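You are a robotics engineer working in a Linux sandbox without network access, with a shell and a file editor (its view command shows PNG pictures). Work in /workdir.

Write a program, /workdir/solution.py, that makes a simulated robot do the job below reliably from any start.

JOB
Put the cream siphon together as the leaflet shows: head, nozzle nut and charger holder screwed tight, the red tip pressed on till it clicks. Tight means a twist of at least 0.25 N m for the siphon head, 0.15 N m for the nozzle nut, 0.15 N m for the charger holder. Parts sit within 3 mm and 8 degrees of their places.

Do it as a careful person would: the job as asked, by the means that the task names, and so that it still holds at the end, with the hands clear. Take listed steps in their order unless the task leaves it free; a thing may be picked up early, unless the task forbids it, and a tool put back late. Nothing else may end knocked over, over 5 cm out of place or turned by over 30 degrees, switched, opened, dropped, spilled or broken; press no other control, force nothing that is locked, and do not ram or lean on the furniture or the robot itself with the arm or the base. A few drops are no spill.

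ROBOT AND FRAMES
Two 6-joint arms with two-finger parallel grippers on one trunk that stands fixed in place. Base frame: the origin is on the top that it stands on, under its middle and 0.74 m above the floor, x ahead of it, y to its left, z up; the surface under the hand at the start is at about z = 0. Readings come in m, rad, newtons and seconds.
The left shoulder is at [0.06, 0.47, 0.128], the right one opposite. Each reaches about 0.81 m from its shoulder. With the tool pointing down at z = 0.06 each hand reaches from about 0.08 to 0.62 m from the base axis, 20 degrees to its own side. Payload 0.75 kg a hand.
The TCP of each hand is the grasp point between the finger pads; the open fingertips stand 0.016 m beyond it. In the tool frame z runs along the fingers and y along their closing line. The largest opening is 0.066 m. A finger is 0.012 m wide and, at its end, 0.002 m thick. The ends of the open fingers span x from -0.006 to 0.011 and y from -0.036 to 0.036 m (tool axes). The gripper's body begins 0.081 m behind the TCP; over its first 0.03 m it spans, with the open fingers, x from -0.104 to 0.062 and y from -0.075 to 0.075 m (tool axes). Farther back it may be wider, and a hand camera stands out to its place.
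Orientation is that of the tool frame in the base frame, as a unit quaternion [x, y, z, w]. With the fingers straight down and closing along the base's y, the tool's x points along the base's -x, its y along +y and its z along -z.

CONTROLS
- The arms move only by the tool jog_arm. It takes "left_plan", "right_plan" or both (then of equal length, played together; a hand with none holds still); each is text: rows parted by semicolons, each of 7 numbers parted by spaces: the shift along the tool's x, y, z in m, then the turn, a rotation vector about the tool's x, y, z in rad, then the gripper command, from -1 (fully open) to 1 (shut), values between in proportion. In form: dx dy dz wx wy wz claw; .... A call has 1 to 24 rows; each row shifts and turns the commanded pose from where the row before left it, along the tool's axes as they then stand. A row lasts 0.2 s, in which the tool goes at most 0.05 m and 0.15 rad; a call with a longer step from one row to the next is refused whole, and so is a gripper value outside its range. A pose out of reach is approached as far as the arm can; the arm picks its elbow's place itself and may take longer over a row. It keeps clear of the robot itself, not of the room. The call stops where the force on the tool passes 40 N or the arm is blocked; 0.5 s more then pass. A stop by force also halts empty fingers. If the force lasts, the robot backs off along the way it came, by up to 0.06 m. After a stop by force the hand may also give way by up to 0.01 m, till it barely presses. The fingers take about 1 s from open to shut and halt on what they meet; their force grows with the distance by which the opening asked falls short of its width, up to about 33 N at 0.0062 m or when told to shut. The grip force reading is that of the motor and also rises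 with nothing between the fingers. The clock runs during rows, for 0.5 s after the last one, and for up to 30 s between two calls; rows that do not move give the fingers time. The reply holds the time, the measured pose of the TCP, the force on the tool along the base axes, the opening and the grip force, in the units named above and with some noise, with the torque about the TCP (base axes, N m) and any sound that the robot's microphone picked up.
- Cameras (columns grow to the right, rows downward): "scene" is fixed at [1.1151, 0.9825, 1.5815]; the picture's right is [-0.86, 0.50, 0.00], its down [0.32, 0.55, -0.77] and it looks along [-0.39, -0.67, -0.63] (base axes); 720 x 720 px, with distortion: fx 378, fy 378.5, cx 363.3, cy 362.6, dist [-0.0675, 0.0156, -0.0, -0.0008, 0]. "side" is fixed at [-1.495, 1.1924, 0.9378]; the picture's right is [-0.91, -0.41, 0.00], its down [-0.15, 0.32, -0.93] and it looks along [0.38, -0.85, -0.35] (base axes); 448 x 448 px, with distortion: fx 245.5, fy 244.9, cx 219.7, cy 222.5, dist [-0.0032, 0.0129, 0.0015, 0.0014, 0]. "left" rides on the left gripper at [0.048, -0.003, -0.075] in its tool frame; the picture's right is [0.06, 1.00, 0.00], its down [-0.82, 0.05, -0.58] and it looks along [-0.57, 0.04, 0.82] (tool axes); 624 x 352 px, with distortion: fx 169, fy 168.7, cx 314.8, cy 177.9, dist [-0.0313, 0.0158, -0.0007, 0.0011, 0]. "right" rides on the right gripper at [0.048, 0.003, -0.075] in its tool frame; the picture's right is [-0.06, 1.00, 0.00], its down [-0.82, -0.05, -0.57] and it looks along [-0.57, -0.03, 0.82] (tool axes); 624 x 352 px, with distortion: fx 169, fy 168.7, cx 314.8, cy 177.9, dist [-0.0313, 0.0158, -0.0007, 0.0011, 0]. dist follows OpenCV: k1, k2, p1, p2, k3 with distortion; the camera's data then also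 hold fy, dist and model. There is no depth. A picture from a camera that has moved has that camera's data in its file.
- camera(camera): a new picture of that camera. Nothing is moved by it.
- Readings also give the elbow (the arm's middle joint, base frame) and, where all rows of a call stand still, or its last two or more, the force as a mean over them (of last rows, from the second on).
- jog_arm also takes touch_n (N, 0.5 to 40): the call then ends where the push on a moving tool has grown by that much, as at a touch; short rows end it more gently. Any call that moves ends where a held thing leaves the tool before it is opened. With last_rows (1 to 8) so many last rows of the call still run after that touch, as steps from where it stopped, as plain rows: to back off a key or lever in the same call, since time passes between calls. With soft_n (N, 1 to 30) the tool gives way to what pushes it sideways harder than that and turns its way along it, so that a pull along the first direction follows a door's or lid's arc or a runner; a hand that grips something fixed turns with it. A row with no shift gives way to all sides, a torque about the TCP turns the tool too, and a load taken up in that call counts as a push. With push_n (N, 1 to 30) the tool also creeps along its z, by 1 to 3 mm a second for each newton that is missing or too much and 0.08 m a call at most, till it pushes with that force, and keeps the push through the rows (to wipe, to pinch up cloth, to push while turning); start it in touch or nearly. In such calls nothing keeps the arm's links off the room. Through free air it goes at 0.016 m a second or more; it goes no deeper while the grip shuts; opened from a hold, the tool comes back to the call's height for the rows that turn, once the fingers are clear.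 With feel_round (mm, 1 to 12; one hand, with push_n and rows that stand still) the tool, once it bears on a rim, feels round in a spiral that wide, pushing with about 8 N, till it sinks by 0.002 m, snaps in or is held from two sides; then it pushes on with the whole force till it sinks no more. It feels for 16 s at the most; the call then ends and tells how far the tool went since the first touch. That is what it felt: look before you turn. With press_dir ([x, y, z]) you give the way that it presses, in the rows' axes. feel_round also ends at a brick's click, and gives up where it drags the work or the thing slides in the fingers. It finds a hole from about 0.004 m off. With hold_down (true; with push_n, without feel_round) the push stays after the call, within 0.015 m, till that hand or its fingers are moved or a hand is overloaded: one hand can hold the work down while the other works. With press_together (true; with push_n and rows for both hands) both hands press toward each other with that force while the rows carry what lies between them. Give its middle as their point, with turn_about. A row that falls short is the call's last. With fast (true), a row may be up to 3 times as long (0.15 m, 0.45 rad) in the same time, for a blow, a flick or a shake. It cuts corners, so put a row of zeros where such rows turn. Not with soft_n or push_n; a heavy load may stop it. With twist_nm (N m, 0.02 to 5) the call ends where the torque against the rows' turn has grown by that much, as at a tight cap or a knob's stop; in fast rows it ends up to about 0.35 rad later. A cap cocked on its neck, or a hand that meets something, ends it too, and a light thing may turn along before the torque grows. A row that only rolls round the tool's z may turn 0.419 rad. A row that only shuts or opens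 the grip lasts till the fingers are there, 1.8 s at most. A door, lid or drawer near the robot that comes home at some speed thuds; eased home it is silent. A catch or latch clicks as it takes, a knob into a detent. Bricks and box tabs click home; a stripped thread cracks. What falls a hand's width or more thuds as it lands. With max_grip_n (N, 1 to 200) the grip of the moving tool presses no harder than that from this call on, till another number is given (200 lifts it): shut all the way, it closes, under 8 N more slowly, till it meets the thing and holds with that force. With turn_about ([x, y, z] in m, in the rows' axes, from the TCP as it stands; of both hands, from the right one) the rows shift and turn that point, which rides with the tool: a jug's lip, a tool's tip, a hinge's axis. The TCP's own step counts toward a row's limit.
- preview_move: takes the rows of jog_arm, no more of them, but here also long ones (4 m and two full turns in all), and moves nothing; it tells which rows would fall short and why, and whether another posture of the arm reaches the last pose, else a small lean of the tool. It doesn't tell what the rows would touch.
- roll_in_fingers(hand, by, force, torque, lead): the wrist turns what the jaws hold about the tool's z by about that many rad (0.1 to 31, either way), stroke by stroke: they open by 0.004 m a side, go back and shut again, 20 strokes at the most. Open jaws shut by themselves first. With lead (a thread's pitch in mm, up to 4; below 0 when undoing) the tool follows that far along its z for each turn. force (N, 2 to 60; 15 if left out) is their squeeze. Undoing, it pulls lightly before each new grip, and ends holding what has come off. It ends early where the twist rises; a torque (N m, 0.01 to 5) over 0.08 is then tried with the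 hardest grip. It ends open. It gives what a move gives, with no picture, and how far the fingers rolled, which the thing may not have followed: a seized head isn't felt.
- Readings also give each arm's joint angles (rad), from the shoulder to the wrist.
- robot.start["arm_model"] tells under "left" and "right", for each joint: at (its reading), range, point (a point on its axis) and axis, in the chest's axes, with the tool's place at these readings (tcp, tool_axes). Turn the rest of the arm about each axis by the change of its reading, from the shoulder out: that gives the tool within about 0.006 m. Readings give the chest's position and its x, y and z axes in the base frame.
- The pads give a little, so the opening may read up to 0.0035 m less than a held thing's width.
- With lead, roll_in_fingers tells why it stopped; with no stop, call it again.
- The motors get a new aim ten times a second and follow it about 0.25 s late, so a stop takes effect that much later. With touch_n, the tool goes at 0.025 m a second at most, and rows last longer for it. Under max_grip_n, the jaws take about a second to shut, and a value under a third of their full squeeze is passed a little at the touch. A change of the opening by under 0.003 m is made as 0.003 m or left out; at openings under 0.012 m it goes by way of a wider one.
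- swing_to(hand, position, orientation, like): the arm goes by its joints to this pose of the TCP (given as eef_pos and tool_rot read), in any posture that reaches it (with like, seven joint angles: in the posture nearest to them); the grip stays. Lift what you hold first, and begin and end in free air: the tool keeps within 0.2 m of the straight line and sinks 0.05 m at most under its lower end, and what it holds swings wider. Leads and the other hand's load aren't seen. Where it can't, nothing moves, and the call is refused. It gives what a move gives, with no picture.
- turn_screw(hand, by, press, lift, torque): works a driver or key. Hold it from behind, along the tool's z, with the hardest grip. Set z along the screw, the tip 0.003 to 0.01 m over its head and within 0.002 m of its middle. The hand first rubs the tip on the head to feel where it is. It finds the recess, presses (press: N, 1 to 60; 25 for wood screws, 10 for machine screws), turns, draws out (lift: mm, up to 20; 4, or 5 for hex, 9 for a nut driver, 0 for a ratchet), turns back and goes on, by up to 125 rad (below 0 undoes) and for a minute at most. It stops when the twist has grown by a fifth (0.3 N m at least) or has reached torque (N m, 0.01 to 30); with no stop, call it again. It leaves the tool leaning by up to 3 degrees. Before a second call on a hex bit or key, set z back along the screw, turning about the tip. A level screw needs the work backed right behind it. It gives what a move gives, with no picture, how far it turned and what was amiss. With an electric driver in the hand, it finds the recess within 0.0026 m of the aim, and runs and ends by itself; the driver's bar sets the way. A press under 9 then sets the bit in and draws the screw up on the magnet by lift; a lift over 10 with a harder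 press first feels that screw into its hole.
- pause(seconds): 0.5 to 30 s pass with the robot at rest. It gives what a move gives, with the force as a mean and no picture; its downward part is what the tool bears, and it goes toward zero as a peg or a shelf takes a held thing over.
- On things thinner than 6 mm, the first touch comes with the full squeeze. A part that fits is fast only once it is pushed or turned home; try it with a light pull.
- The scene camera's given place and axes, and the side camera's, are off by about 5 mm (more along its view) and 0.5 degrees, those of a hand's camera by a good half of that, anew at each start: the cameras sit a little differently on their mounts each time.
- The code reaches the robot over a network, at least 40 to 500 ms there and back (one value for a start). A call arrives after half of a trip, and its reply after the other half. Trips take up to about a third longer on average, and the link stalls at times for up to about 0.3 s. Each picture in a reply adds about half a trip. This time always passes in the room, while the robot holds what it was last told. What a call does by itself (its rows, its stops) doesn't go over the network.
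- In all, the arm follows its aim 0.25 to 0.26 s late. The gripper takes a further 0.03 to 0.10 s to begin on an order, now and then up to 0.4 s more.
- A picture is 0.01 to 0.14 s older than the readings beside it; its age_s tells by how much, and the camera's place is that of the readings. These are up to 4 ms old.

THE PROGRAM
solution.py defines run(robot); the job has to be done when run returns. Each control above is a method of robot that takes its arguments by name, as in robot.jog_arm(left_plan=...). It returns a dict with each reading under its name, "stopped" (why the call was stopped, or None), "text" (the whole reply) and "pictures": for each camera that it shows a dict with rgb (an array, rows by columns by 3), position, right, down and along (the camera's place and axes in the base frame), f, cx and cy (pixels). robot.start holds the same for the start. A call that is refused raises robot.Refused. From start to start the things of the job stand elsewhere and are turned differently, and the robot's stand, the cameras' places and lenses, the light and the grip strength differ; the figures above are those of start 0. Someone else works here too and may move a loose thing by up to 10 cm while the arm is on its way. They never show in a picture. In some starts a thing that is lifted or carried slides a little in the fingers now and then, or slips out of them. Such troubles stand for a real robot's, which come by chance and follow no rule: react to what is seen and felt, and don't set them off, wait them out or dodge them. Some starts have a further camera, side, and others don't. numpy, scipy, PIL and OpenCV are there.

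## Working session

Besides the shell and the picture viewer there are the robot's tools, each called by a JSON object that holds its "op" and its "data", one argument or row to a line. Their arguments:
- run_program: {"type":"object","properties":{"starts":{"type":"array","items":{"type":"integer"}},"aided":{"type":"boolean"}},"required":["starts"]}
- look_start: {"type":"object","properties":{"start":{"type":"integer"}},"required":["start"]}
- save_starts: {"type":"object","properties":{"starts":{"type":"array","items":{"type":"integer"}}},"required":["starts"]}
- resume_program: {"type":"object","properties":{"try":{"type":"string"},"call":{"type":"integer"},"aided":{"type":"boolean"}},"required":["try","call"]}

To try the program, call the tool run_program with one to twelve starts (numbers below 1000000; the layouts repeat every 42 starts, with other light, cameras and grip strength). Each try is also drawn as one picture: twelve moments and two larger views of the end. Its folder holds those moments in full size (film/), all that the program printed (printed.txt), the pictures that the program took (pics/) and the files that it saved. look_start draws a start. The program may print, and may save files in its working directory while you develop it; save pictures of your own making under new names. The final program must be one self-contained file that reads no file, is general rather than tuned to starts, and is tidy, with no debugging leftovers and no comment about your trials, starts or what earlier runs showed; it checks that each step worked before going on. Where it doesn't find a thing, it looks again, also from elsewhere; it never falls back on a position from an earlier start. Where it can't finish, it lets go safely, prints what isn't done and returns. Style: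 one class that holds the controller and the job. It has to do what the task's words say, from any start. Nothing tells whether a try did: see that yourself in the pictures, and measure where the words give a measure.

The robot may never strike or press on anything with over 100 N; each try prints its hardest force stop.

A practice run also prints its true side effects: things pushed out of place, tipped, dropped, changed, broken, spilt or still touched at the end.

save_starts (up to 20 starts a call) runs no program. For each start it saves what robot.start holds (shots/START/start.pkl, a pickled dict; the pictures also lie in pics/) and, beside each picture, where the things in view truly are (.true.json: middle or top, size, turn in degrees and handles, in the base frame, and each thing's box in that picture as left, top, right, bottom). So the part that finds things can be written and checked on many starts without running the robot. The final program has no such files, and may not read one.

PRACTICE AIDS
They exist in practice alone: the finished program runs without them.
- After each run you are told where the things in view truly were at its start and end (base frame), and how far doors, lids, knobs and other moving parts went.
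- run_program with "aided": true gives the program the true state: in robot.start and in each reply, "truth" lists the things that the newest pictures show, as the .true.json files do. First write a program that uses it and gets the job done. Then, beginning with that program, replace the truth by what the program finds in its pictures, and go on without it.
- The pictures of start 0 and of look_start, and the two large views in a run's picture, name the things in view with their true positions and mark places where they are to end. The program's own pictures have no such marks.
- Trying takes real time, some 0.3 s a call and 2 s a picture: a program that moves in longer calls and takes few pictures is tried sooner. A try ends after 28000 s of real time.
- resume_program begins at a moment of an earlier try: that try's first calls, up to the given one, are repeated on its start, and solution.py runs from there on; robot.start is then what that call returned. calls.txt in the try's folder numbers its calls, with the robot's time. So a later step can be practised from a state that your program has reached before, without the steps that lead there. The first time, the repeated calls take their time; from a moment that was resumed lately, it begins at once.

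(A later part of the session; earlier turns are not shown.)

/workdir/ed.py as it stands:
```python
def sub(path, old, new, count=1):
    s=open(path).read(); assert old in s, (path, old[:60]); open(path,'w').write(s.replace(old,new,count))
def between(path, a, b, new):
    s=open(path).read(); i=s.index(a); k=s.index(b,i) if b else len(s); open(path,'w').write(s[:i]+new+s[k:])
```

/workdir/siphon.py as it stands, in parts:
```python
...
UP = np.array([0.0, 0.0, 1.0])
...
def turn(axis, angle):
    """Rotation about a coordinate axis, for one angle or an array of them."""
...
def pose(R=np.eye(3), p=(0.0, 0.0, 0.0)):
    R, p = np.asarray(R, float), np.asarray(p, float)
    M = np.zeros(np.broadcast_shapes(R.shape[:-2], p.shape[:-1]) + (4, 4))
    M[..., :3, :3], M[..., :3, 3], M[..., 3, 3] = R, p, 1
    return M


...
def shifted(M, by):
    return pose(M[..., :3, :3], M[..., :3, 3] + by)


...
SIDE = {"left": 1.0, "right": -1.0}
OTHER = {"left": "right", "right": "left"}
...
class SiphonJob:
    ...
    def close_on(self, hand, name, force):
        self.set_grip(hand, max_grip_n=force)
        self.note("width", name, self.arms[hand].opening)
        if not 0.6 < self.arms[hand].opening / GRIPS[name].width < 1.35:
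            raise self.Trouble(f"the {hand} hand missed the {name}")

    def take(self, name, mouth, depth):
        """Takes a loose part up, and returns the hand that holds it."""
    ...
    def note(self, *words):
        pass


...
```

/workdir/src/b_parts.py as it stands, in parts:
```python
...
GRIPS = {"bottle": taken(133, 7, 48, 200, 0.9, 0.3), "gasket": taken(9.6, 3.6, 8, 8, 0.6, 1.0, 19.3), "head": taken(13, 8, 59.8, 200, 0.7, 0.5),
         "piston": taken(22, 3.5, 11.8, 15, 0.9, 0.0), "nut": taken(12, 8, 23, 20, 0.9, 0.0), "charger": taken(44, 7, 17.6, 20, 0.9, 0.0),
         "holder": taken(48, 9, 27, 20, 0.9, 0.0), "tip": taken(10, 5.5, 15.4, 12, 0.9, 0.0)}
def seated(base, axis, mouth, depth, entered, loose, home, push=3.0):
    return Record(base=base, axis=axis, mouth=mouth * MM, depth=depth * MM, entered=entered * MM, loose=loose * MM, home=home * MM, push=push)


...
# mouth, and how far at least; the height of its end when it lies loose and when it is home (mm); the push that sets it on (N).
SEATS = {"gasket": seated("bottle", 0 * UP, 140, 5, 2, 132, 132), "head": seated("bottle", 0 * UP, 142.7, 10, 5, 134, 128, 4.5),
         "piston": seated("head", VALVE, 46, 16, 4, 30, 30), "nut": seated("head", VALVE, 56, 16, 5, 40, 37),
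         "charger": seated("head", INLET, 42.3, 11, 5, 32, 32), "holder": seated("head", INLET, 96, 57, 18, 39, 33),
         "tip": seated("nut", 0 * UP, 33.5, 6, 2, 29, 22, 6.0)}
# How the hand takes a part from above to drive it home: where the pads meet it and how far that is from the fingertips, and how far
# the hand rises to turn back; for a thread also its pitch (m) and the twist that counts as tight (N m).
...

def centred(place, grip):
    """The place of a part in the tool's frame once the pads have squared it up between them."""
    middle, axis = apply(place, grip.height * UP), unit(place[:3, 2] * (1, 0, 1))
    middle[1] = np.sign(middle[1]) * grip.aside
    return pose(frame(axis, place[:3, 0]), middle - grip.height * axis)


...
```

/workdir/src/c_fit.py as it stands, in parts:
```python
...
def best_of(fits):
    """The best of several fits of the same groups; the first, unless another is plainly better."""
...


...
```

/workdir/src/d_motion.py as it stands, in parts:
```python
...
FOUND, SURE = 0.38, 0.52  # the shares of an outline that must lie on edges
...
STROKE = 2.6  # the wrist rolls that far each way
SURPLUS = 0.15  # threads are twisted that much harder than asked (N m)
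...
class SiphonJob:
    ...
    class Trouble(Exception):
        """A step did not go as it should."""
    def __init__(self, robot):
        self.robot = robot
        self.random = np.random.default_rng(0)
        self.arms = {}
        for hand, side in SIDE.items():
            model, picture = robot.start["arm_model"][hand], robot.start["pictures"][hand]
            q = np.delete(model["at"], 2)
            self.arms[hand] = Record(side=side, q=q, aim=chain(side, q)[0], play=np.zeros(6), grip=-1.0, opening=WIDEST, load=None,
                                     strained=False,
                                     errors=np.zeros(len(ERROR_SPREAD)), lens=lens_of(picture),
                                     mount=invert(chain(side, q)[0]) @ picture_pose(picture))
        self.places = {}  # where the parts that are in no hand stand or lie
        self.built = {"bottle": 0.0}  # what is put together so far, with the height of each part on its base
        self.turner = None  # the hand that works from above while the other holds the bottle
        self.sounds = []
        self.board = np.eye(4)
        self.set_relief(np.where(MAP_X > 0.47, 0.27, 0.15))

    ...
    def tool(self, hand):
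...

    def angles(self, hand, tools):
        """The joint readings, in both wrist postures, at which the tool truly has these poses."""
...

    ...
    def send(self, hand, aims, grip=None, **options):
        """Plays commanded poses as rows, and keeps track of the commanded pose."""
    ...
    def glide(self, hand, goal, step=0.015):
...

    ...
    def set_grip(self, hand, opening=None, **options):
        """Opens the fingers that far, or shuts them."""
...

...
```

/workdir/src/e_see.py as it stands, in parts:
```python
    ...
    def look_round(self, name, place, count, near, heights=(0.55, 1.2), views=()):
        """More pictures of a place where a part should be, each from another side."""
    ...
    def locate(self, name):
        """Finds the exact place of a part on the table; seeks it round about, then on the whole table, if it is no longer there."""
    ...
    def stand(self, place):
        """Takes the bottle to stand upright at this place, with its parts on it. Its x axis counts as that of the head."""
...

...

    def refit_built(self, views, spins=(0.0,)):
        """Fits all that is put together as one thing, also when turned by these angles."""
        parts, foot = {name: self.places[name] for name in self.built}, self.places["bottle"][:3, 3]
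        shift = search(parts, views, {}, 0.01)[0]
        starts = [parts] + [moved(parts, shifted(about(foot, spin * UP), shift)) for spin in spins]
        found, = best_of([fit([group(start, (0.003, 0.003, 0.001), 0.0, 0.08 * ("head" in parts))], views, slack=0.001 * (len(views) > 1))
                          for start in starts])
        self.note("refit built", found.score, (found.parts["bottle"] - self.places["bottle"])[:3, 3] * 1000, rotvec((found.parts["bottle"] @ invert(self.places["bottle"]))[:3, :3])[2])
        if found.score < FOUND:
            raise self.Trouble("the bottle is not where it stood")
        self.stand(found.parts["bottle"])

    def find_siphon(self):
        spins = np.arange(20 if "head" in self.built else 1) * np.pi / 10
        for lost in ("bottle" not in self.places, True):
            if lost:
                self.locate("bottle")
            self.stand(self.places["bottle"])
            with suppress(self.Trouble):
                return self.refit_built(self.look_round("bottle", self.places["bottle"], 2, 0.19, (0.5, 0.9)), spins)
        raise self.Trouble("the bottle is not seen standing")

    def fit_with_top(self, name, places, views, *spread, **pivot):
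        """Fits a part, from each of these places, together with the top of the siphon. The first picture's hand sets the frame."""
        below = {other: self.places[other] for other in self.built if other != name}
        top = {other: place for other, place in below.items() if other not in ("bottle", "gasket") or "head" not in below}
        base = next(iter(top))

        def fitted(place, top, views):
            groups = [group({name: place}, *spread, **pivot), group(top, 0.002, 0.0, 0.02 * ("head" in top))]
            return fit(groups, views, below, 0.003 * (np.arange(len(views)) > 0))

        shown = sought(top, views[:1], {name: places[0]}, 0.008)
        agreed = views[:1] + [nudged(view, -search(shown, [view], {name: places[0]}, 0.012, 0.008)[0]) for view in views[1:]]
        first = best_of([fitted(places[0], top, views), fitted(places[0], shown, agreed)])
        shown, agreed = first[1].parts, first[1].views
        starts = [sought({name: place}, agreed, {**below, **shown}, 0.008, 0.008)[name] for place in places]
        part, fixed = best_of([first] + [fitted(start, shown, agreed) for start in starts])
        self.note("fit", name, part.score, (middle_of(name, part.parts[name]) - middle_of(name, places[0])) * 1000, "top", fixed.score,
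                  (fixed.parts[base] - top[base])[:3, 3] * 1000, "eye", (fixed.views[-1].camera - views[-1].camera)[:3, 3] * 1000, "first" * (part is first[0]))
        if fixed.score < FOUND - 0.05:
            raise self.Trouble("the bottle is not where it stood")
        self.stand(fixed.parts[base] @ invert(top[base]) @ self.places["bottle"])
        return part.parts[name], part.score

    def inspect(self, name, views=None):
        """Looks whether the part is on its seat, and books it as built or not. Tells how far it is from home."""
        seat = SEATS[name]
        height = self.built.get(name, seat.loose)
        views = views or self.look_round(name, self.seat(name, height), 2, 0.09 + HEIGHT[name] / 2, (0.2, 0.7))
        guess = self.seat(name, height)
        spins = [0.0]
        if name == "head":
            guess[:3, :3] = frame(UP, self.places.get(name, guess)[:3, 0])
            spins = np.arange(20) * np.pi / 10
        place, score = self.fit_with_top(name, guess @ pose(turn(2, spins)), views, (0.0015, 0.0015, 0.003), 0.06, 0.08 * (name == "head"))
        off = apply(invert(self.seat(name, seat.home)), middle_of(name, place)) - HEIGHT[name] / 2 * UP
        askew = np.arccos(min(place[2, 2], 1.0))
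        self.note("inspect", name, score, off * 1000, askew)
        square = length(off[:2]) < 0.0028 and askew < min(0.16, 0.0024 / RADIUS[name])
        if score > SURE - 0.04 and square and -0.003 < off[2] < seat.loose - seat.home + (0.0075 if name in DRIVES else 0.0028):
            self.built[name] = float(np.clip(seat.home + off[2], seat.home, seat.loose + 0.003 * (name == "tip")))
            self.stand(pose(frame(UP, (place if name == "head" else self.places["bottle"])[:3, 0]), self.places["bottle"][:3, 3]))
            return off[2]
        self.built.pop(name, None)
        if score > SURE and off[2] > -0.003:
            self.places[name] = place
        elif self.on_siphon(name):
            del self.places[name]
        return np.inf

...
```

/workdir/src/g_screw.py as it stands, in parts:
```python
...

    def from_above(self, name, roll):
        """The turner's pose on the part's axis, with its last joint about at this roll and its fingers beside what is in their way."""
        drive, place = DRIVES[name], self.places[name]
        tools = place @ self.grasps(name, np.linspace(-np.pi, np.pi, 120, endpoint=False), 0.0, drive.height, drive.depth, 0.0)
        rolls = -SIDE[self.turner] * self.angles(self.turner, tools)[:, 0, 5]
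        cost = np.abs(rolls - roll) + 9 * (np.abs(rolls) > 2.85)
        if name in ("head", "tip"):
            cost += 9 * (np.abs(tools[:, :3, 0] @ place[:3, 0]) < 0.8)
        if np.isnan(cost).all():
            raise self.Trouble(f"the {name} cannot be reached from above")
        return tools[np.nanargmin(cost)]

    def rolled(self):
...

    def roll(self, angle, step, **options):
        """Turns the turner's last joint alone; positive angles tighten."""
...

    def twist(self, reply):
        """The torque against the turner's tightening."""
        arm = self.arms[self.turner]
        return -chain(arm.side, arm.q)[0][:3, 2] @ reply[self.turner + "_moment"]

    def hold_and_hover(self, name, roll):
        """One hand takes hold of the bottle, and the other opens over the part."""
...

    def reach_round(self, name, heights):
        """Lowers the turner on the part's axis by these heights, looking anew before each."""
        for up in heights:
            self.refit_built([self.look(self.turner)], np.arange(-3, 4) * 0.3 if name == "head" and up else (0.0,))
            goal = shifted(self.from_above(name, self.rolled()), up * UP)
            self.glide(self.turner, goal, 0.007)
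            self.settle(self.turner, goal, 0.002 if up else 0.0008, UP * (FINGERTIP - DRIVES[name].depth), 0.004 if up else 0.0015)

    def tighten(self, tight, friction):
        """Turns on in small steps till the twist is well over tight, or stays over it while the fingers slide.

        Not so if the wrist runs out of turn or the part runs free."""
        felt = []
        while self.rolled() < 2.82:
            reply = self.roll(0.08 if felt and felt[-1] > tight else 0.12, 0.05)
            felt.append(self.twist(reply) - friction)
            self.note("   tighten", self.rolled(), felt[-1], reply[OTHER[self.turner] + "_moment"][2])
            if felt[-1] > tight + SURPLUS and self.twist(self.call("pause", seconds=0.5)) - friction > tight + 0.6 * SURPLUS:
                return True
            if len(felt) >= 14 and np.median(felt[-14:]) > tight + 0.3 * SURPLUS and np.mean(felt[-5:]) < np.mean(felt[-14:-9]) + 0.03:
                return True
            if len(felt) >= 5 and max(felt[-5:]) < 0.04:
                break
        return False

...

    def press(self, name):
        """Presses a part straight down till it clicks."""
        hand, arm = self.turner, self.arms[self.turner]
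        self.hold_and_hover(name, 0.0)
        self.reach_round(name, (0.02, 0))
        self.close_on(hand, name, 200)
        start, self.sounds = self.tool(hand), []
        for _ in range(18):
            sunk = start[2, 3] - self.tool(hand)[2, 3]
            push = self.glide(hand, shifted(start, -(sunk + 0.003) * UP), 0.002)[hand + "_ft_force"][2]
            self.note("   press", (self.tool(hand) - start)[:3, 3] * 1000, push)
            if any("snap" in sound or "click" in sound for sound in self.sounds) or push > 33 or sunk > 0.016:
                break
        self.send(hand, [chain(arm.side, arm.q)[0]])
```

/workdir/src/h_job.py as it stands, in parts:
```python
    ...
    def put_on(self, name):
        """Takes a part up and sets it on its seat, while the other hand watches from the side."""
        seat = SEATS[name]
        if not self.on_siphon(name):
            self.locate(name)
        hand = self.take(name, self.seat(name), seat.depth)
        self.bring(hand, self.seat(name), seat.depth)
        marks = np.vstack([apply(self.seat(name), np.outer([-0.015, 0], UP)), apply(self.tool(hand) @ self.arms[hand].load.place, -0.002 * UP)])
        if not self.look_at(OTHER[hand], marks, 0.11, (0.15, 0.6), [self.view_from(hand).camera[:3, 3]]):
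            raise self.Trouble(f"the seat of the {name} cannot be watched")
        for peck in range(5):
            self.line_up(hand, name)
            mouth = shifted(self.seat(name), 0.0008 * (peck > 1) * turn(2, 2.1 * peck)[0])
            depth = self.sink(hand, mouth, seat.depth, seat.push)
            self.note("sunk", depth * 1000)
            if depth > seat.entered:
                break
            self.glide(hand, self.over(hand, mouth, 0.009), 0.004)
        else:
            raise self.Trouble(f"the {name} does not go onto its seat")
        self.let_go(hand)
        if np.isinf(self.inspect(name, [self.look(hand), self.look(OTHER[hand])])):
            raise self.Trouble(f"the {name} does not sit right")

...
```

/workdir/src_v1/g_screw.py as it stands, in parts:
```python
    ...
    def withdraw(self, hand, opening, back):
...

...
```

```bash
cd /workdir && cat src/c_fit.py src/c_seek.py; cat solution.py
```

```text
# ---------------------------------------------------------------- fitting outlines to pictures


def visible_outline(view, parts, screens, spacing=2.0):
    """The outline points of the parts (name: place) that the picture can show; the screens only hide."""
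    eye, pieces = view.camera[:3, 3], []
    for name, place in parts.items():
        stride = max(1, round(spacing * length(middle_of(name, place) - eye) / view.lens.focal[0] / SAMPLE))
        for body in SHAPES[name]:
            M = place @ body.place
            points, tangents, normals, weights, contour = outline(body, apply(invert(M), eye), stride)
            pieces.append((apply(M, points), tangents @ M[:3, :3].T, normals @ M[:3, :3].T, weights, contour, np.full(len(points), name)))
    columns = [np.concatenate(column) for column in zip(*pieces)]
    points = columns[0]
    seen = in_sight(view, points)
    for name, place in {**screens, **parts}.items():
        for body in SHAPES[name]:
            back = invert(place @ body.place)
            seen[seen] = ~behind_solid(body, apply(back, eye), apply(back, points[seen]))
    return [column[seen] for column in columns]


def edges_near(view, parts, screens, reach):
    """For each outline point the picture's edges across it, within reach pixels: their offsets and strengths."""
    points, tangents, normals, weights, contour, names = visible_outline(view, parts, screens)
    if len(points) < 4:
        return None
    pixels = project(view.lens, view.camera, points)
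    slopes = np.stack([project(view.lens, view.camera, points + 1e-5 * e) - pixels for e in np.eye(3)], -1) / 1e-5
    along = unit((slopes @ tangents[..., None])[..., 0])
    across = along[:, ::-1] * (-1, 1)
    across *= np.where((across * (slopes @ normals[..., None])[..., 0]).sum(1) < 0, -1, 1)[:, None]
    steps = np.arange(-2 * reach - 3, 2 * reach + 4) / 2
    line = pixels[:, None] + across[:, None] * steps[:, None]
    colours = sum(sample(view.smooth, line + k * along[:, None]) for k in (-1.0, 0.0, 1.0)) / 3
    change = ndimage.convolve1d(length(colours[:, 2:] - colours[:, :-2]), [0.25, 0.5, 0.25], 1)
    before, here, after = change[:, 1:-3], change[:, 2:-2], change[:, 3:-1]
    peak = (here >= before) & (here > after)
    offsets = steps[3:-3] + peak * 0.25 * (after - before) / np.maximum(2 * here - before - after, 1e-6)
    strengths = peak * here ** 2 / (here ** 2 + 5.0 ** 2)
    best = np.argsort(-strengths, 1)[:, :reach + 1]
    return Record(points=points, pixels=pixels, across=across, weights=weights, names=names, contour=contour, slopes=(across[:, None] @ slopes)[:, 0],
                  offsets=np.take_along_axis(offsets, best, 1), strengths=np.take_along_axis(strengths, best, 1))


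def agreement(offsets, strengths, shift, width):
    return strengths * np.exp(-0.5 * ((offsets - shift[..., None]) / width) ** 2)


def group(parts, shift, tilt=0.0, spin=0.0, pivot=None):
    """Parts that move as one, with the spread of their place: shift (m), tilt and spin about the vertical (rad)."""
    name, place = next(iter(parts.items()))
    spread = np.r_[np.broadcast_to(shift, 3), tilt, tilt, spin] + 1e-6
    return Record(parts=dict(parts), spread=spread, pivot=middle_of(name, place) if pivot is None else np.array(pivot), score=0.0)


def fit(groups, views, screens=(), slack=0.0004, reaches=(6, 3, 2)):
    """Moves the groups till their outlines lie on the pictures' edges. Each camera may be off by its slack."""
    slack = np.broadcast_to(slack, len(views))
    spread = np.concatenate([g.spread for g in groups] + [np.repeat(slack + 1e-6, 3)])
    total = np.zeros(len(spread))
    screens = dict(screens)
    for reach in reaches:
        everything = {**screens, **{name: place for g in groups for name, place in g.parts.items()}}
        found, blocks, owners = [], [], []
        for i, g in enumerate(groups):
            g.score, g.views = 0.0, views
            for j, view in enumerate(views):
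                edges = edges_near(view, g.parts, everything, reach)
                if edges:
                    block = np.zeros((len(edges.points), len(spread)))
                    block[:, 6 * i:6 * i + 6] = np.hstack([edges.slopes, np.cross(edges.points - g.pivot, edges.slopes)])
                    block[:, 6 * len(groups) + 3 * j:][:, :3] = -edges.slopes
                    found.append(edges)
                    blocks.append(block)
                    owners.append(np.full(len(block), i))
        if not found:
            return groups
        J, owner = np.vstack(blocks), np.concatenate(owners)
        offsets, strengths, weights = (np.concatenate([getattr(e, key) for e in found]) for key in ("offsets", "strengths", "weights"))
        change = np.zeros(len(spread))
        for width in np.geomspace(0.5 * reach, max(0.5, 0.2 * reach), 10):
            shares = agreement(offsets, strengths, J @ change, width)
            shares *= (0.4 * weights / width ** 2 / (shares.sum(1) + 0.15))[:, None]
            information = J.T @ (J * shares.sum(1)[:, None]) + np.diag(spread ** -2)
            change = np.linalg.solve(information, J.T @ (shares * offsets).sum(1) - total / spread ** 2)
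        total += change
        met = agreement(offsets, strengths, J @ change, 0.7).max(1)
        views = [nudged(view, shift) for view, shift in zip(views, change[6 * len(groups):].reshape(-1, 3))]
        for i, g in enumerate(groups):
            shift, R = change[6 * i:6 * i + 3], rotation(change[6 * i + 3:6 * i + 6])
            g.parts, g.pivot, g.views = moved(g.parts, pose(R, g.pivot + shift - R @ g.pivot)), g.pivot + shift, views
            g.score = (met * weights)[owner == i].sum() / (weights[owner == i].sum() + 5)
    return groups


def nudged(view, shift):
    """The view with its hand taken to be that much elsewhere."""
    (to_tool, hulls), other = view.hands
    return Record(**{**vars(view), "camera": shifted(view.camera, shift), "hands": [(to_tool @ pose(p=-shift), hulls), other]})


def best_of(fits):
    """The best of several fits of the same groups; the first, unless another is plainly better."""
    return max(fits, key=lambda groups: sum(g.score for g in groups) + 0.025 * (groups is fits[0]))


def edge_maps(view):
    """For eight directions, how plainly an edge runs across that direction at each pixel."""
    if "edges" not in view.maps:
        gx, gy = (cv2.Sobel(view.smooth, cv2.CV_32F, *order, scale=0.125) for order in ((1, 0), (0, 1)))
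        xx, xy, yy = (gx * gx).sum(2), (gx * gy).sum(2), (gy * gy).sum(2)
        doubled = np.arange(8)[:, None, None] * np.pi / 4
        maps = ((xx - yy) * np.cos(doubled) + 2 * xy * np.sin(doubled)) / (xx + yy + 4.0 ** 2)
        view.maps["edges"] = np.float16([cv2.GaussianBlur(np.float32(np.maximum(m, 0) ** 2 + 0.5 * np.minimum(m, 0)), (0, 0), 0.7) for m in maps])
    return view.maps["edges"]


def sweep(view, points, tangents, weights, reach):
    """How well an outline meets the picture's edges when shifted by up to reach pixels each way."""
    total = np.zeros((2 * reach + 1, 2 * reach + 1), np.float32)
    pixels = project(view.lens, view.camera, points)
    along = project(view.lens, view.camera, points + 1e-4 * tangents) - pixels
    directions = np.round(np.arctan2(along[:, 0], -along[:, 1]) * 8 / np.pi).astype(int) % 8
    maps = np.pad(edge_maps(view), ((0, 0), (reach, reach), (reach, reach)))
    for (x, y), direction, weight in zip(np.round(pixels).astype(int), directions, weights):
        total += np.float32(weight) * maps[direction, y:y + 2 * reach + 1, x:x + 2 * reach + 1]
    return total / (weights.sum() + 10)


def search(parts, views, screens, span, rise=0.004):
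    """The shift, within the span and the rise, that best lays the parts' outlines on the pictures' edges; and its score."""
    shifts = np.stack(np.meshgrid(*(np.arange(-round(r / MM), round(r / MM) + 1) * MM for r in (span, span, rise))), -1).reshape(-1, 3)
    scores = -0.03 * ((shifts / (span, span, rise + 1e-6)) ** 2).sum(1)
    for view in views:
        points, tangents, _, weights, _, _ = visible_outline(view, parts, screens, 2.5)
        if len(points):
            moves = project(view.lens, view.camera, points.mean(0) + shifts) - project(view.lens, view.camera, points.mean(0))
            reach = int(min(np.abs(moves).max(), 80)) + 2
            spread = cv2.dilate(sweep(view, points, tangents, weights, reach), np.ones((2 + (len(views) > 1),) * 2))
            scores += ndimage.map_coordinates(spread, (moves + reach).T[::-1], order=1) / len(views)
    return shifts[scores.argmax()], scores.max()


def sought(parts, views, screens, span, rise=0.004):
    return moved(parts, pose(p=search(parts, views, screens, span, rise)[0]))


# ---------------------------------------------------------------- seeking parts on the table

SPOT = 0.003  # the map of the table in which parts are sought
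SPOTS = np.stack(np.meshgrid(np.arange(-0.09, 0.66, SPOT), np.arange(-0.6, 0.6, SPOT), [0.0], indexing="ij"), -1)[:, :, 0]
TINTS = ("blue", "yellow", "red", "pink", "black", "steel", "busy", "green", "board")
# The patches that each part makes: tint, size, and the heights over the table at which to look (mm).
LOOKS = {"tip": [("red", 7, (8, 19))], "gasket": [("blue", 16, (8, 19))], "holder": [("black", 12, (13, 24))],
         "bottle": [("busy", 18, (142,)), ("black", 18, (13,))], "head": [("steel", 18, (32, 44))],
         "piston": [("yellow", 4, (8, 13, 24, 32))], "charger": [("pink", 6, (8, 19, 44))], "nut": [("steel", 8, (13, 24))]}


def ramp(values, none, full):
    return np.clip((values - none) / (full - none), 0, 1)


def table_colours(view):
    """The logarithms of the colours that the picture shows on the middle of the table."""
    points = SPOTS[60:180:6, 80:320:6].reshape(-1, 3)
    return np.log(sample(view.smooth, project(view.lens, view.camera, points)) + 5)[in_sight(view, points)]


def tint_maps(view, wood):
    """How much each pixel has of each tint, judged against the colour of the wood; last, whether it is free of the hands."""
    if "tints" not in view.maps:
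        colours = np.log(view.smooth + 5) - np.float32(wood)
        red, yellow = colours[..., 0] - colours[..., 1], colours[..., 1] - colours[..., 2]
        light = colours.mean(2) - float(np.median(np.r_[(table_colours(view) - wood).mean(1), 0]))
        gx, gy = (cv2.Sobel(light, cv2.CV_32F, *order, scale=0.125) for order in ((1, 0), (0, 1)))
        xx, xy, yy = (cv2.GaussianBlur(m, (0, 0), 2.0) for m in (gx * gx, gx * gy, gy * gy))
        busy = ramp(np.sqrt(np.abs(xx + yy - np.hypot(xx - yy, 2 * xy)) / 2), 0.012, 0.05)
        grid = np.dstack(np.meshgrid(*(np.arange(2.5, size, 6) for size in view.lens.size)))
        free = in_sight(view, apply(view.camera, 0.6 * rays_of(view.lens, grid)), 4).reshape(grid.shape[:2])
        view.maps["tints"] = np.uint8(255 * np.dstack([
            ramp(red + yellow, -0.5, -0.75) * ramp(light, 0.3, 0.1), ramp(yellow, 0.16, 0.3) * ramp(np.abs(red), 0.3, 0.2), ramp(red, 0.3, 0.45),
            ramp(red - yellow, 0.15, 0.23) * ramp(red, 0.33, 0.25), ramp(light, -0.2, -0.5) * ramp(np.abs(red + 0.1), 0.3, 0.2),
            (ramp(red + yellow, -0.18, -0.36) + busy) / 2, busy, ramp(red - yellow, -0.2, -0.35) * ramp(red, -0.15, -0.3),
            ramp(yellow, -0.2, 0.2) * ramp(red, -0.2, 0), cv2.resize(np.float32(free), tuple(view.lens.size)) > 0.99]))
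    return view.maps["tints"]


def votes(views, woods, points):
    """For a sheet of points, the mean of each tint over the pictures that show them."""
    total = 0
    for view in views:
        pixels = np.round(project(view.lens, view.camera, points)).clip(0, view.lens.size - 1).astype(int)
        tints = np.float32(tint_maps(view, woods[view.hand])[pixels[..., 1], pixels[..., 0]]) / 255
        inside = ((pixels > 0) & (pixels < view.lens.size - 1)).all(-1)
        total = total + tints * np.float32(tints[..., -1] * inside * 0.3 / length(points - view.camera[:3, 3]).clip(0.25))[..., None]
    return dict(zip(TINTS + ("weight",), np.moveaxis(np.dstack([total[..., :-1] / (total[..., -1:] + 0.6), total[..., -1]]), -1, 0)))


def patches(shares, size):
    """How plainly a patch of this size (m) stands out from all round it."""
    smooth = ndimage.gaussian_filter(shares, 0.7 * size / SPOT)
    return smooth - ndimage.grey_opening(smooth, 2 * int(2.2 * size / SPOT + 2) + 1)


def board_pose(shares):
    """The place of the rectangle whose inside differs most from its outside, just by its edge."""
    best = (-np.inf,)
    middle = (np.array(shares.shape[::-1]) - 1) / 2
    for angle in np.radians(np.arange(0, 180, 1.0)):
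        size = max(shares.shape)
        R = turn(2, -angle)[:2, :2]
        warp = np.column_stack([R, middle - R @ (size / 2, size / 2)])
        turned = cv2.warpAffine(shares, warp, (size, size), flags=cv2.WARP_INVERSE_MAP | cv2.INTER_LINEAR, borderMode=cv2.BORDER_REPLICATE)
        sizes = [2 * np.round(BOARD_SIZE[::-1] / SPOT / 2 - 0.5).astype(int) + 1 + grow for grow in (-8, 0, 8)]
        sums = np.diff([cv2.boxFilter(turned, -1, tuple(box), normalize=False) for box in sizes], axis=0)
        inner, outer = sums / np.diff(np.prod(sizes, 1))[:, None, None]
        _, contrast, _, spot = cv2.minMaxLoc(inner - outer)
        best = max(best, (contrast, angle, *(warp @ (*spot, 1))[::-1]))
    return pose(turn(2, best[1]), SPOTS[0, 0] + SPOT * np.array([*best[2:], 0]))


def peaks(name, layers, allowed):
    """The spots that look most like the part, best first, with how much they do."""
    likeness = np.mean([np.max([patches(layers(z)[tint], size * MM) for z in heights], 0) for tint, size, heights in LOOKS[name]], 0) * allowed
    for _ in range(8):
        top = np.unravel_index(likeness.argmax(), likeness.shape)
        strength = likeness[top]
        if strength < 0.08:
            return
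        around = length(SPOTS - SPOTS[top])
        labels = ndimage.label((likeness > 0.6 * strength) & (around < max(0.03, min(HEIGHT[name], 0.06))))[0]
        patch = labels == labels[top]
        yield np.average(SPOTS[patch], 0, likeness[patch]), strength
        likeness[ndimage.binary_dilation(patch, iterations=3)] = 0


def attitudes(name):
    """The ways in which the part can rest on something level: its axes, and the height of its middle."""
    headings, half = np.arange(16) * np.pi / 8, HEIGHT[name] / 2
    ways = [(turn(2, heading), half) for heading in (headings if name == "head" else [0])]
    if name in ("gasket", "piston", "holder"):
        ways.append((turn(0, np.pi), half))
    if name in ("piston", "nut", "charger", "holder", "tip"):
        ways += [(turn(2, heading) @ turn(1, np.pi / 2), RADIUS[name]) for heading in headings]
    return ways


def lowest(name, place):
    rings = SHAPES[name][0].rings
    return place[2, 3] + (rings[:, 1] * place[2, 2] - rings[:, 0] * length(place[2, :2])).min()


def bore_shows(place, views):
    """How plainly the pictures show a dark bore in the holder's first end; negative where they show that end shut."""
    evidence = 0.0
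    disc = apply(place, [(0, 0, 0)] + [(0.005 * np.cos(a), 0.005 * np.sin(a), 0) for a in range(6)])
    wall = apply(place, np.outer(np.linspace(0.015, 0.06, 7), UP))
    for view in views:
        toward = view.camera[:3, 3] - disc[0]
        facing = -unit(toward) @ place[:3, 2]
        side = wall + RADIUS["holder"] * unit(toward - place[:3, 2] * (toward @ place[:3, 2]))
        if facing > 0.3 and in_sight(view, np.vstack([disc, side])).all():
            end, flank = (np.median(sample(view.smooth, project(view.lens, view.camera, points))) + 3 for points in (disc, side))
            evidence += (ramp(end / flank, 0.85, 0.5) * 2 - 1) * ramp(facing / length(toward), 1.0, 5.0)
    return evidence


import sys; sys.path.insert(0,'/workdir')
from harness import *
def run(robot):
    j=Dev(robot,'/workdir/runs/022_start2/cp_before_charger.pkl')
    def job():
        j.tag='nut'; hand=j.turner; arm=j.arms[hand]
        j.hold_and_hover('nut',0.0)
        for k,(tipz,x) in enumerate([(10,0),(10,3),(4,3),(-4,3),(-4,0),(4,0),(-4,5)]):
            def goal():
                T=j.places['nut']@j.grasps('nut',np.array([0.3,np.pi+0.3]),0.0,tipz*MM+0.0041,0.004,x*MM)
                return T[np.nanargmin(np.abs(j.angles(hand,T)[:,0,5]))]
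            for up in ((0.04,0.02,0) if not k else (0,)):
                j.refit_built([j.look(hand)]); g=shifted(goal(),up*UP); j.glide(hand,g,0.007); j.settle(hand,g,0.002 if up else 0.0006,rise=0.002 if up else 0.001)
            j.set_grip(hand,max_grip_n=200); p=j.tool(hand)[:3,3]; F=[];W=[]
            for i in range(9):
                r=j.roll(0.07,0.04); F.append(j.twist(r)); W.append(arm.opening*1000)
                if W[-1]<W[0]-1.2: break
            j.note('GRIP',tipz,x,np.round(F,2),np.round(W,1),((j.tool(hand)[:3,3]-p)*1000).round(1),r[OTHER[hand]+'_moment'][2])
            j.set_grip(hand,0.034); j.look(hand); j.note(tr(j,'nut'),tr(j,'head')[2],tr(j,'bottle')[2])
    j.guarded(job)
```

```bash
cd /workdir && grep -h "GRIP\|(.nut" runs/023_start2/log.txt | cut -c1-260; for s in 2 3 4; do echo == $s; grep -h "tighten\|stroke" runs/022_start$s/log.txt | cut -c1-130 | awk '{ $1="";$3=""; print}' | head -70; done
```

```text
[487 834s cpu3] GRIP 10 0 [0.26 0.29 0.23 0.28 0.27 0.14 0.23 0.18 0.2 ] [21.7 21.7 21.7 22.  22.  21.7 21.7 21.7 21.7] [ 0.3 -2.1  0.3] -0.14
[489 835s cpu3] ('nut', [0.211, -0.07, 0.192], 77.0, 0, [0.175, 0.209]) -83 13
[507 857s cpu3] GRIP 10 3 [0.21 0.29 0.27 0.33 0.23 0.18 0.17 0.16 0.18] [21.7 21.7 21.7 22.  22.  22.  22.  22.  22. ] [ 1.8 -0.4  0.2] -0.12
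[509 858s cpu3] ('nut', [0.21, -0.071, 0.192], 74.0, 0, [0.175, 0.209]) -83 13
[523 877s cpu3] GRIP 4 3 [0.11 0.26 0.38 0.33 0.32 0.26 0.24 0.2  0.14] [21.3 21.3 21.3 21.3 21.7 21.7 22.  22.  21.7] [ 1.1 -0.5  0.1] -0.1
[525 878s cpu3] ('nut', [0.21, -0.071, 0.192], 69.0, 0, [0.175, 0.209]) -83 13
[539 896s cpu4] GRIP -4 3 [0.09 0.07 0.24 0.29 0.36 0.29 0.27 0.2  0.16] [21.7 21.3 21.3 21.3 21.3 21.7 22.  22.  22. ] [ 1.4 -0.4  0.1] -0.13
[541 897s cpu4] ('nut', [0.21, -0.071, 0.192], 66.0, 0, [0.175, 0.209]) -84 13
[558 919s cpu4] GRIP -4 0 [0.09 0.03 0.12 0.25 0.31 0.3  0.26 0.24 0.18] [21.7 21.3 21.3 21.3 21.3 21.7 21.7 22.  22. ] [ 0.8  0.3 -0.3] -0.14
[560 920s cpu4] ('nut', [0.211, -0.071, 0.192], 64.0, 0, [0.175, 0.209]) -84 13
[573 937s cpu4] GRIP 4 0 [0.16 0.08 0.13 0.23 0.31 0.33 0.33 0.28 0.32] [21.7 21.7 21.3 20.9 21.3 21.3 21.7 21.7 21.7] [ 1.2 -1.5 -0. ] -0.21
[575 938s cpu4] ('nut', [0.212, -0.07, 0.192], 59.0, 0, [0.175, 0.209]) -85 13
[595 963s cpu5] GRIP -4 5 [0.17 0.13 0.07 0.05 0.23 0.39 0.34 0.26 0.22] [22.  21.7 21.7 21.3 21.3 21.3 21.3 21.7 22. ] [ 2.8 -1.  -0.3] -0.15
[597 964s cpu5] ('nut', [0.211, -0.071, 0.192], 58.0, 0, [0.175, 0.209]) -85 13
== 2
 360s  stroke -1.171 2.532 left 4.821 0.06956 0.04 [0.03 0. ]
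 380s  stroke -2.601 2.539 left 3.185 0.06928 -0.07 [0.03 0. 0.07]
 398s  stroke -1.868 2.545 left 1.78 0.0297 -0.01 [0.03 0. 0.07 0.07]
 417s  stroke -2.574 2.538 left 0.1533 0.05947 -0.01 [0.03 0. 0.07 0.07 0.03]
 433s  stroke -1.792 -1.185 left -0.03993 -0.3805 0.29 [0.03 0. 0.07 0.07 0.03 0.06]
 435s  tighten -1.15 0.5651 -0.44
 656s  stroke -2.571 2.545 left 2.186 0.04015 0.06 [0.03 0.02]
 670s  stroke -2.588 2.538 left 1.37 0.04862 0.01 [0.03 0.02 0.04]
 691s  stroke -2.59 2.532 left 0.5547 0.009672 0 [0.03 0.02 0.04 0.05]
 705s  stroke -2.583 1.485 left -0.0927 -0.1098 0.02 [0.03 0.02 0.04 0.05 0.01]
 708s  tighten 1.58 0.08913 -0.03
 709s  tighten 1.695 0.1186 -0.04
 710s  tighten 1.82 0.1579 -0.04
 712s  tighten 1.899 0.2179 -0.06
 713s  tighten 1.974 0.1681 -0.13
 714s  tighten 2.059 0.1667 -0.05
 715s  tighten 2.142 0.1975 -0.04
 716s  tighten 2.22 0.1678 -0.09
 717s  tighten 2.299 0.1677 -0.01
 718s  tighten 2.374 0.2117 -0.02
 720s  tighten 2.454 0.2617 0.01
 721s  tighten 2.541 0.1116 0.06
 722s  tighten 2.655 0.2308 -0.02
 723s  tighten 2.744 0.04833 0.1
 724s  tighten 2.848 0.3284 -0.13
 738s  stroke -2.536 -2.4 left -0.02165 -0.1509 0.04 [0.03 0.02 0.04 0.05 0.01]
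 740s  tighten -2.318 0.1485 -0.17
 742s  tighten -2.197 0.1999 -0.17
 743s  tighten -2.119 0.2082 -0.19
 744s  tighten -2.035 0.21 -0.2
 745s  tighten -1.958 0.2191 -0.16
 746s  tighten -1.876 0.1888 -0.16
 747s  tighten -1.794 0.1686 -0.07
 748s  tighten -1.709 0.1389 -0.07
 750s  tighten -1.6 0.1994 -0.11
 751s  tighten -1.52 0.2584 -0.15
 752s  tighten -1.436 0.2403 -0.17
 753s  tighten -1.356 0.18 -0.21
 755s  tighten -1.276 0.2202 -0.15
 756s  tighten -1.203 0.1692 -0.19
 978s  stroke -2.634 2.536 left 4.766 0.06125 0.02 [0.05 0.03]
 996s  stroke -2.597 2.538 left 3.54 0.05798 -0.02 [0.05 0.03 0.06]
 1011s  stroke -2.594 2.536 left 2.315 0.07019 -0.02 [0.05 0.03 0.06 0.06]
 1025s  stroke -2.606 2.539 left 1.087 0.0478 -0.05 [0.05 0.03 0.06 0.06 0.07]
 1042s  stroke -2.599 1.766 left 0.04482 -0.2515 0.23 [0.05 0.03 0.06 0.06 0.07 0.05]
 1044s  tighten 1.847 0.1987 -0.18
 1046s  tighten 1.916 0.2587 -0.24
 1047s  tighten 2.005 0.308 -0.21
 1049s  tighten 2.073 0.3655 -0.28
== 3
 382s  stroke -2.634 2.531 left 3.566 0.0307 -0.01 [0.02 0. ]
 405s  stroke -1.847 2.536 left 2.171 0.02694 -0.03 [0.02 0. 0.03]
 426s  stroke -2.604 2.532 left 0.5357 0.06067 -0.06 [0.02 0. 0.03 0.03]
 445s  stroke -1.756 2.438 left -0.7993 -0.1697 0.13 [0.02 0. 0.03 0.03 0.06]
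 447s  tighten 2.499 0.591 -0.52
 719s  stroke -2.578 2.541 left 2.185 0.01409 0 [ 0.01 -0.01]
 733s  stroke -2.58 2.539 left 1.371 0.02352 0.07 [ 0.01 -0.01 0.01]
 748s  stroke -2.639 2.541 left 0.5461 0.04413 0.01 [ 0.01 -0.01 0.01 0.02]
 765s  stroke -2.56 1.442 left -0.09079 -0.009699 -0.04 [ 0.01 -0.01 0.01 0.02 0.04]
 768s  tighten 1.531 0.1994 -0.14
 769s  tighten 1.611 0.1525 -0.15
 770s  tighten 1.688 0.1919 -0.14
 771s  tighten 1.763 0.2155 -0.2
 773s  tighten 1.843 0.2022 -0.18
 774s  tighten 1.923 0.2983 -0.18
 775s  tighten 2.002 0.2204 -0.22
 776s  tighten 2.077 0.251 -0.26
 777s  tighten 2.162 0.2405 -0.25
 778s  tighten 2.238 0.2331 -0.23
 780s  tighten 2.32 0.2726 -0.25
 781s  tighten 2.4 0.2566 -0.25
 782s  tighten 2.489 0.191 -0.18
 783s  tighten 2.569 0.1467 -0.16
 1025s  stroke -2.646 2.536 left 4.285 0.03845 -0.05 [-0.01 0.02]
 1042s  stroke -2.581 2.536 left 3.064 0.01461 -0.04 [-0.01 0.02 0.04]
 1056s  stroke -2.595 2.545 left 1.837 0.04009 0.02 [-0.01 0.02 0.04 0.01]
 1072s  stroke -2.608 2.536 left 0.6085 0.003613 -0.04 [-0.01 0.02 0.04 0.01 0.04]
 1088s  stroke -2.599 1.871 left -0.4586 -0.1186 0.07 [-0.01 0.02 0.04 0.01 0.04 0. ]
 1090s  tighten 1.953 0.276 -0.2
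 1092s  tighten 2.028 0.3013 -0.24
== 4
 462s  stroke -1.695 2.541 left 2.854 0.0471 -0.08 [0.04 0.02]
 480s  stroke -2.63 2.546 left 1.207 0.05901 -0.03 [0.04 0.02 0.05]
 496s  stroke -1.829 2.539 left -0.1839 0.05786 -0.04 [0.04 0.02 0.05 0.06]
 518s  stroke -2.569 2.524 left -1.621 -0.04954 0.04 [0.04 0.02 0.05 0.06 0.06]
 520s  tighten 2.592 0.6529 -0.6
 745s  stroke -2.644 2.539 left 2.175 0.001136 -0.04 [0.03 0.02]
 759s  stroke -2.59 2.538 left 1.359 0.01119 0.02 [0.03 0.02 0. ]
 772s  stroke -2.59 2.539 left 0.5426 0.01114 0.03 [0.03 0.02 0. 0.01]
 787s  stroke -2.594 1.859 left -0.1661 -0.05711 -0.07 [0.03 0.02 0. 0.01 0.01]
 790s  tighten 1.969 -0.02077 0.02
 791s  tighten 2.084 -0.02227 0.01
 792s  tighten 2.199 0.0125 0.01
 793s  tighten 2.323 -0.0047 0.03
 795s  tighten 2.443 0.04646 0.03
 796s  tighten 2.564 0.004737 0.1
 797s  tighten 2.679 0.04204 0.08
 798s  tighten 2.798 0.06832 0.11
 800s  tighten 2.923 0.01061 0.08
 1039s  stroke -2.571 -2.021 left 0.6177 -0.08017 0.12 [-0. 0.04]
 1040s  tighten -1.934 0.1803 -0.08
 1042s  tighten -1.859 0.1999 -0.04
 1042s  tighten -1.778 0.2803 -0.11
 1044s  tighten -1.7 0.2775 -0.17
 1044s  tighten -1.62 0.3182 -0.15
 1046s  tighten -1.539 0.271 -0.23
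 1048s  tighten -1.457 0.2707 -0.23
 1048s  tighten -1.379 0.2002 -0.24
 1050s  tighten -1.293 0.1221 -0.18
 1051s  tighten -1.171 0.08624 -0.21
 1052s  tighten -1.049 0.1686 -0.19
 1053s  tighten -0.976 0.1786 -0.22
 1054s  tighten -0.887 0.07805 -0.19
 1055s  tighten -0.761 0.02002 -0.12
 1057s  tighten -0.649 0.09885 -0.14
 1058s  tighten -0.525 0.0212 -0.06
 1059s  tighten -0.403 0.07932 -0.11
 1061s  tighten -0.283 -0.009343 0.04
 1062s  tighten -0.168 0.0009426 -0.06
 1063s  tighten -0.051 0.03855 -0.11
 1064s  tighten 0.068 0.02128 -0.1
 1066s  tighten 0.19 0.01967 -0.09
 1148s  stroke -2.597 -2.039 left 0.6684 -0.08983 0.2 [0.03 0.03]
 1150s  tighten -1.955 0.1705 -0.22
 1151s  tighten -1.861 0.03084 -0.1
 1152s  tighten -1.749 0.1204 -0.13
 1153s  tighten -1.63 0.1394 -0.21
 1155s  tighten -1.501 0.0004022 -0.16
 1156s  tighten -1.391 0.1096 -0.21
 1157s  tighten -1.258 0.06085 -0.21
 1160s  tighten -1.14 -0.01957 0.02
 1160s  tighten -1.115 -0.03005 -0.01
 1162s  tighten -1.005 0.04069 -0.01
 1163s  tighten -0.878 -2.381e-05 -0.02
 1164s  tighten -0.756 -0.02961 0
 1165s  tighten -0.639 -0.04949 0
 1166s  tighten -0.518 -0.009283 -0.01
 1167s  tighten -0.403 -0.03043 0
 1243s  stroke -2.606 -2.555 left 0.8998 -0.04804 0.08 [0.03 0.03]
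 1245s  tighten -2.48 0.2113 -0.17
 1246s  tighten -2.396 0.2294 -0.06
 1247s  tighten -2.316 0.1487 -0.04
 1248s  tighten -2.196 0.2082 -0.03
 1249s  tighten -2.105 0.03842 0.1
 1250s  tighten -1.988 0.1094 -0.05
 1252s  tighten -1.864 0.1001 -0.28
 1253s  tighten -1.742 -0.01002 -0.1
 1255s  tighten -1.623 0.08026 -0.2
 1256s  tighten -1.504 0.009712 -0.25
 1258s  tighten -1.389 0.02903 -0.23
 1259s  tighten -1.264 -0.001181 -0.02
```

```bash
cd /workdir && cp -r src src_v2 && cat > /tmp/e1.py <<'EOF'
import sys; sys.path.insert(0,'/workdir')
from ed import *
g='src/g_screw.py'
sub(g,'def from_above(self, name, roll):','def from_above(self, name, roll, across=0.0):')
sub(g,'drive.height, drive.depth, 0.0)','drive.height, drive.depth, across)')
sub(g,'def reach_round(self, name, heights):','def reach_round(self, name, heights, across=0.0):')
sub(g,'self.from_above(name, self.rolled()), up * UP)','self.from_above(name, self.rolled(), across), up * UP)')
between(g,'    def tighten(self','    def press(self','''    def loosen_grip(self, name):
        self.set_grip(self.turner, GRIPS[name].width + 0.011, max_grip_n=200)

    def turn_back(self, name, roll, across=0.0):
        """Lets go of the part, turns the wrist back to this roll and reaches round the part again."""
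        hand, lift = self.turner, DRIVES[name].lift
        if lift:
            self.withdraw(hand, lift)
        else:
            self.loosen_grip(name)
        self.roll(-SIDE[hand] * self.angles(hand, self.from_above(name, roll))[0, 5] - self.rolled(), 0.41)
        self.reach_round(name, (0.02, 0) if lift else (0,), across)

    def wrench(self, name, friction):
        """Grips hard and turns on in small steps, till the twist is well over tight or the fingers slide. Returns the twists felt."""
        arm, tight = self.arms[self.turner], DRIVES[name].tight
        self.close_on(self.turner, name, 200)
        width, felt = arm.opening, [0.0]
        while len(felt) <= 10 and self.rolled() < 2.85 and felt[-1] < tight + SURPLUS:
            reply = self.roll(0.06, 0.04)
            felt.append(self.twist(reply) - friction)
            if reply["stopped"] or arm.opening < width - 0.001 or max(felt) > max(tight, felt[-1] + 0.09):
                break
        self.note("   wrench", self.rolled(), np.round(felt[1:], 2), reply[OTHER[self.turner] + "_moment"][2] if felt[1:] else "", width, arm.opening)
        return felt

    def tighten(self, name, friction):
        """Twists the part home, with a fresh grip whenever the fingers slide. Tells whether it came tight."""
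        tight, peaks = DRIVES[name].tight, []
        while True:
            felt = self.wrench(name, friction)
            peaks.append(max(felt))
            if peaks[-1] > tight + SURPLUS or sum(peak > tight + 0.45 * SURPLUS for peak in peaks) == 3:
                return True
            if len(peaks) == 6 or (len(felt) > 10 and peaks[-1] < 0.07):
                return max(peaks) > tight + 0.25 * SURPLUS
            if self.rolled() > 2.3 or DRIVES[name].lift:
                self.turn_back(name, 0.8, 0.002)
            else:
                self.loosen_grip(name)
                self.reach_round(name, (0,), 0.002)

    def screw(self, name):
        """Screws a part that lies on its thread tight, stroke by stroke."""
        hand, drive, seat = self.turner, DRIVES[name], SEATS[name]
        self.hold_and_hover(name, -STROKE - 0.2)
        idle, snags = [self.twist(self.roll(0.1, 0.05)) for _ in range(2)], 0
        self.reach_round(name, (0.02, 0))
        for _ in range(11):
            self.close_on(hand, name, drive.squeeze)
            self.driven.add(name)
            self.glide(hand, shifted(self.tool(hand), -0.002 * UP))
            reply = self.drive(name, STROKE - 0.05 - self.rolled(), 0.25, twist_nm=0.1)
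            self.note("stroke", self.rolled(), "left", (self.built[name] - seat.home) * 1000, self.twist(reply), reply[OTHER[hand] + "_moment"][2], np.round(idle, 2))
            if not reply["stopped"]:
                idle.append(self.twist(reply))
            elif self.built[name] > (seat.loose + seat.home) / 2 and snags < 2:
                snags += 1
                self.drive(name, -min(1.5, self.rolled() + 2.85), 0.2)
            elif self.tighten(name, np.clip(np.median(idle), 0.0, 0.2)):
                return
            self.turn_back(name, -STROKE)
        raise self.Trouble(f"the {name} does not come tight")

''')
sub(g,'''    def twist(self, reply):''','''    def drive(self, name, angle, step, **options):
        """Turns the gripped part on its thread, and books how far it went."""
        start = self.rolled()
        reply = self.roll(angle, step, **options)
        angle = self.rolled() - start
        self.built[name] = max(SEATS[name].home, self.built[name] - DRIVES[name].pitch * angle / (2 * np.pi))
        self.stand(self.places["bottle"] @ pose(turn(2, -angle * (name == "head"))))
        if self.arms[self.turner].opening < 0.6 * GRIPS[name].width:
            raise self.Trouble(f"the fingers slid off the {name}")
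        return reply

    def twist(self, reply):''')
sub(g,'reply = self.roll(0.06, 0.04)','reply = self.drive(name, 0.06, 0.04)')
between(g,'        start, self.sounds = self.tool(hand), []','        self.send(hand, [chain','''        self.driven.add(name)
        start, self.sounds, clicked = self.tool(hand), [], 0
        for _ in range(18):
            sunk = start[2, 3] - self.tool(hand)[2, 3]
            push = self.glide(hand, shifted(start, -(sunk + 0.003) * UP), 0.002)[hand + "_ft_force"][2]
            self.note("   press", (self.tool(hand) - start)[:3, 3] * 1000, push)
            clicked += any("snap" in sound or "click" in sound for sound in self.sounds)
            if clicked > 2 or push > (26 if clicked else 33) or sunk > 0.016:
                break
''')
b='src/b_parts.py'
between(b,'# How the hand takes a part from above','def centred','''# How the hand takes a part from above to drive it home: where the pads meet it and how far that is from the fingertips (m); for a thread
# also how far the hand rises to turn back, the pitch (m), the squeeze while it runs free (N) and the twist that counts as tight (N m).
DRIVES = {"head": Record(height=0.015, depth=0.008, lift=0.04, pitch=0.002, squeeze=8, tight=0.25),
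          "nut": Record(height=0.014, depth=0.007, lift=0.0, pitch=0.001, squeeze=12, tight=0.15),
          "holder": Record(height=0.06, depth=0.008, lift=0.0, pitch=0.0015, squeeze=12, tight=0.15),
          "tip": Record(height=0.031, depth=0.002)}


''')
sub(b,'"gasket": seated("bottle", 0 * UP, 140, 5, 2, 132, 132)','"gasket": seated("bottle", 0 * UP, 140, 5, 0.8, 132, 132)')
d='src/d_motion.py'
sub(d,'''        self.turner = None''','''        self.driven = set()  # the parts that have been screwed or pressed, and so may not be lifted off again
        self.turner = None''')
c='src/c_fit.py'
sub(c,'''def best_of(fits):
    """The best of several fits of the same groups; the first, unless another is plainly better."""
    return max(fits, key=lambda groups: sum(g.score for g in groups) + 0.025 * (groups is fits[0]))''','''def best_of(fits, lead=0.025):
    """The best of several fits of the same groups; the first, unless another is better by the lead."""
    return max(fits, key=lambda groups: sum(g.score for g in groups) + lead * (groups is fits[0]))''')
e='src/e_see.py'
sub(e,'def refit_built(self, views, spins=(0.0,)):','def refit_built(self, views, spins=(0.0,), **lead):')
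sub(e,'for start in starts])\n        self.note("refit built"','for start in starts], **lead)\n        self.note("refit built"')
between(e,'    def find_siphon(self):','    def fit_with_top','''    def find_siphon(self):
        """Finds where the bottle stands, and how its head is turned."""
        spins = np.arange(20 if "head" in self.built else 1) * np.pi / 10
        for lost in ("bottle" not in self.places, True):
            if lost:
                self.locate("bottle")
            self.stand(self.places["bottle"])
            with suppress(self.Trouble):
                self.refit_built(self.look_round("bottle", self.places["bottle"], 2, 0.19, (0.5, 0.9)), spins)
                if "head" in self.built:
                    self.refit_built(self.look_round("head", self.places["head"], 2, 0.12, (0.5, 1.0)), spins, lead=0.0)
                return
        raise self.Trouble("the bottle is not seen standing")

''')
sub(e,'''        self.built.pop(name, None)
        if score > SURE and off[2] > -0.003:''','''        if name in self.driven and score > SURE - 0.04:
            return np.inf
        self.built.pop(name, None)
        if score > SURE and off[2] > -0.003:''')
h='src/h_job.py'
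sub(h,'''        hand = self.take(name, self.seat(name), seat.depth)
''','''        hand = self.take(name, self.seat(name), seat.depth)
        self.driven.discard(name)
''')
EOF
python /tmp/e1.py && ./build.sh && cat t28.py
```

```text
from show import *
import sys,re
np.set_printoptions(precision=1)
for run in sorted(glob.glob('runs/%s_start*'%sys.argv[1])):
    L=open(run+'/log.txt').read().split('\n'); out=[]
    for i,l in enumerate(L):
        m=re.match(r'\[(\d+) .*\] width (\w+)',l)
        if not m or 'bring' not in L[i+1] or m[2]=='bottle': continue
        name=m[2]; ns=[int(re.match(r'\[(\d+)',x)[1]) for x in L[:i] if 'refit '+name in x][-2:]
        later=[int(re.match(r'\[(\d+)',x)[1]) for x in L[i:] if '] fit '+name in x][:3]
        V=[load_view(run+'/views/%04d.pkl'%n) for n in ns]; P=V[1].places[name]; T=invert(V[1].hands[0][0])
        spin=0.1 if abs(P[2,2])<0.6 or name=='head' else 0
        pt=lambda P:apply(P,GRIPS[name].height*UP)
        a,=fit([group({name:P},(0.002,0.002,0.001),0.01,spin)],V[1:],slack=0)
        b,=fit([group(a.parts,0.006,0.01,spin)],V[1:],slack=0)
        c,=fit([group(a.parts,0.006,0.01,spin)],V,slack=[0.0002,0])
        first=load_view(run+'/views/%04d.pkl'%(later[0]-1)); last=load_view(run+'/views/%04d.pkl'%(later[-1]-1))
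        if name not in last.held: continue
        d=apply(last.hands[0][0],pt(last.held[name]))-apply(first.hands[0][0],pt(first.held[name]))
        out.append('%s true%.1f one%.1f two%.1f'%(name[:3],d[2]*1000,(pt(b.parts[name])-pt(a.parts[name]))@T[:3,2]*1000,(pt(c.parts[name])-pt(a.parts[name]))@T[:3,2]*1000))
    print(run[5:],' | '.join(out))
```

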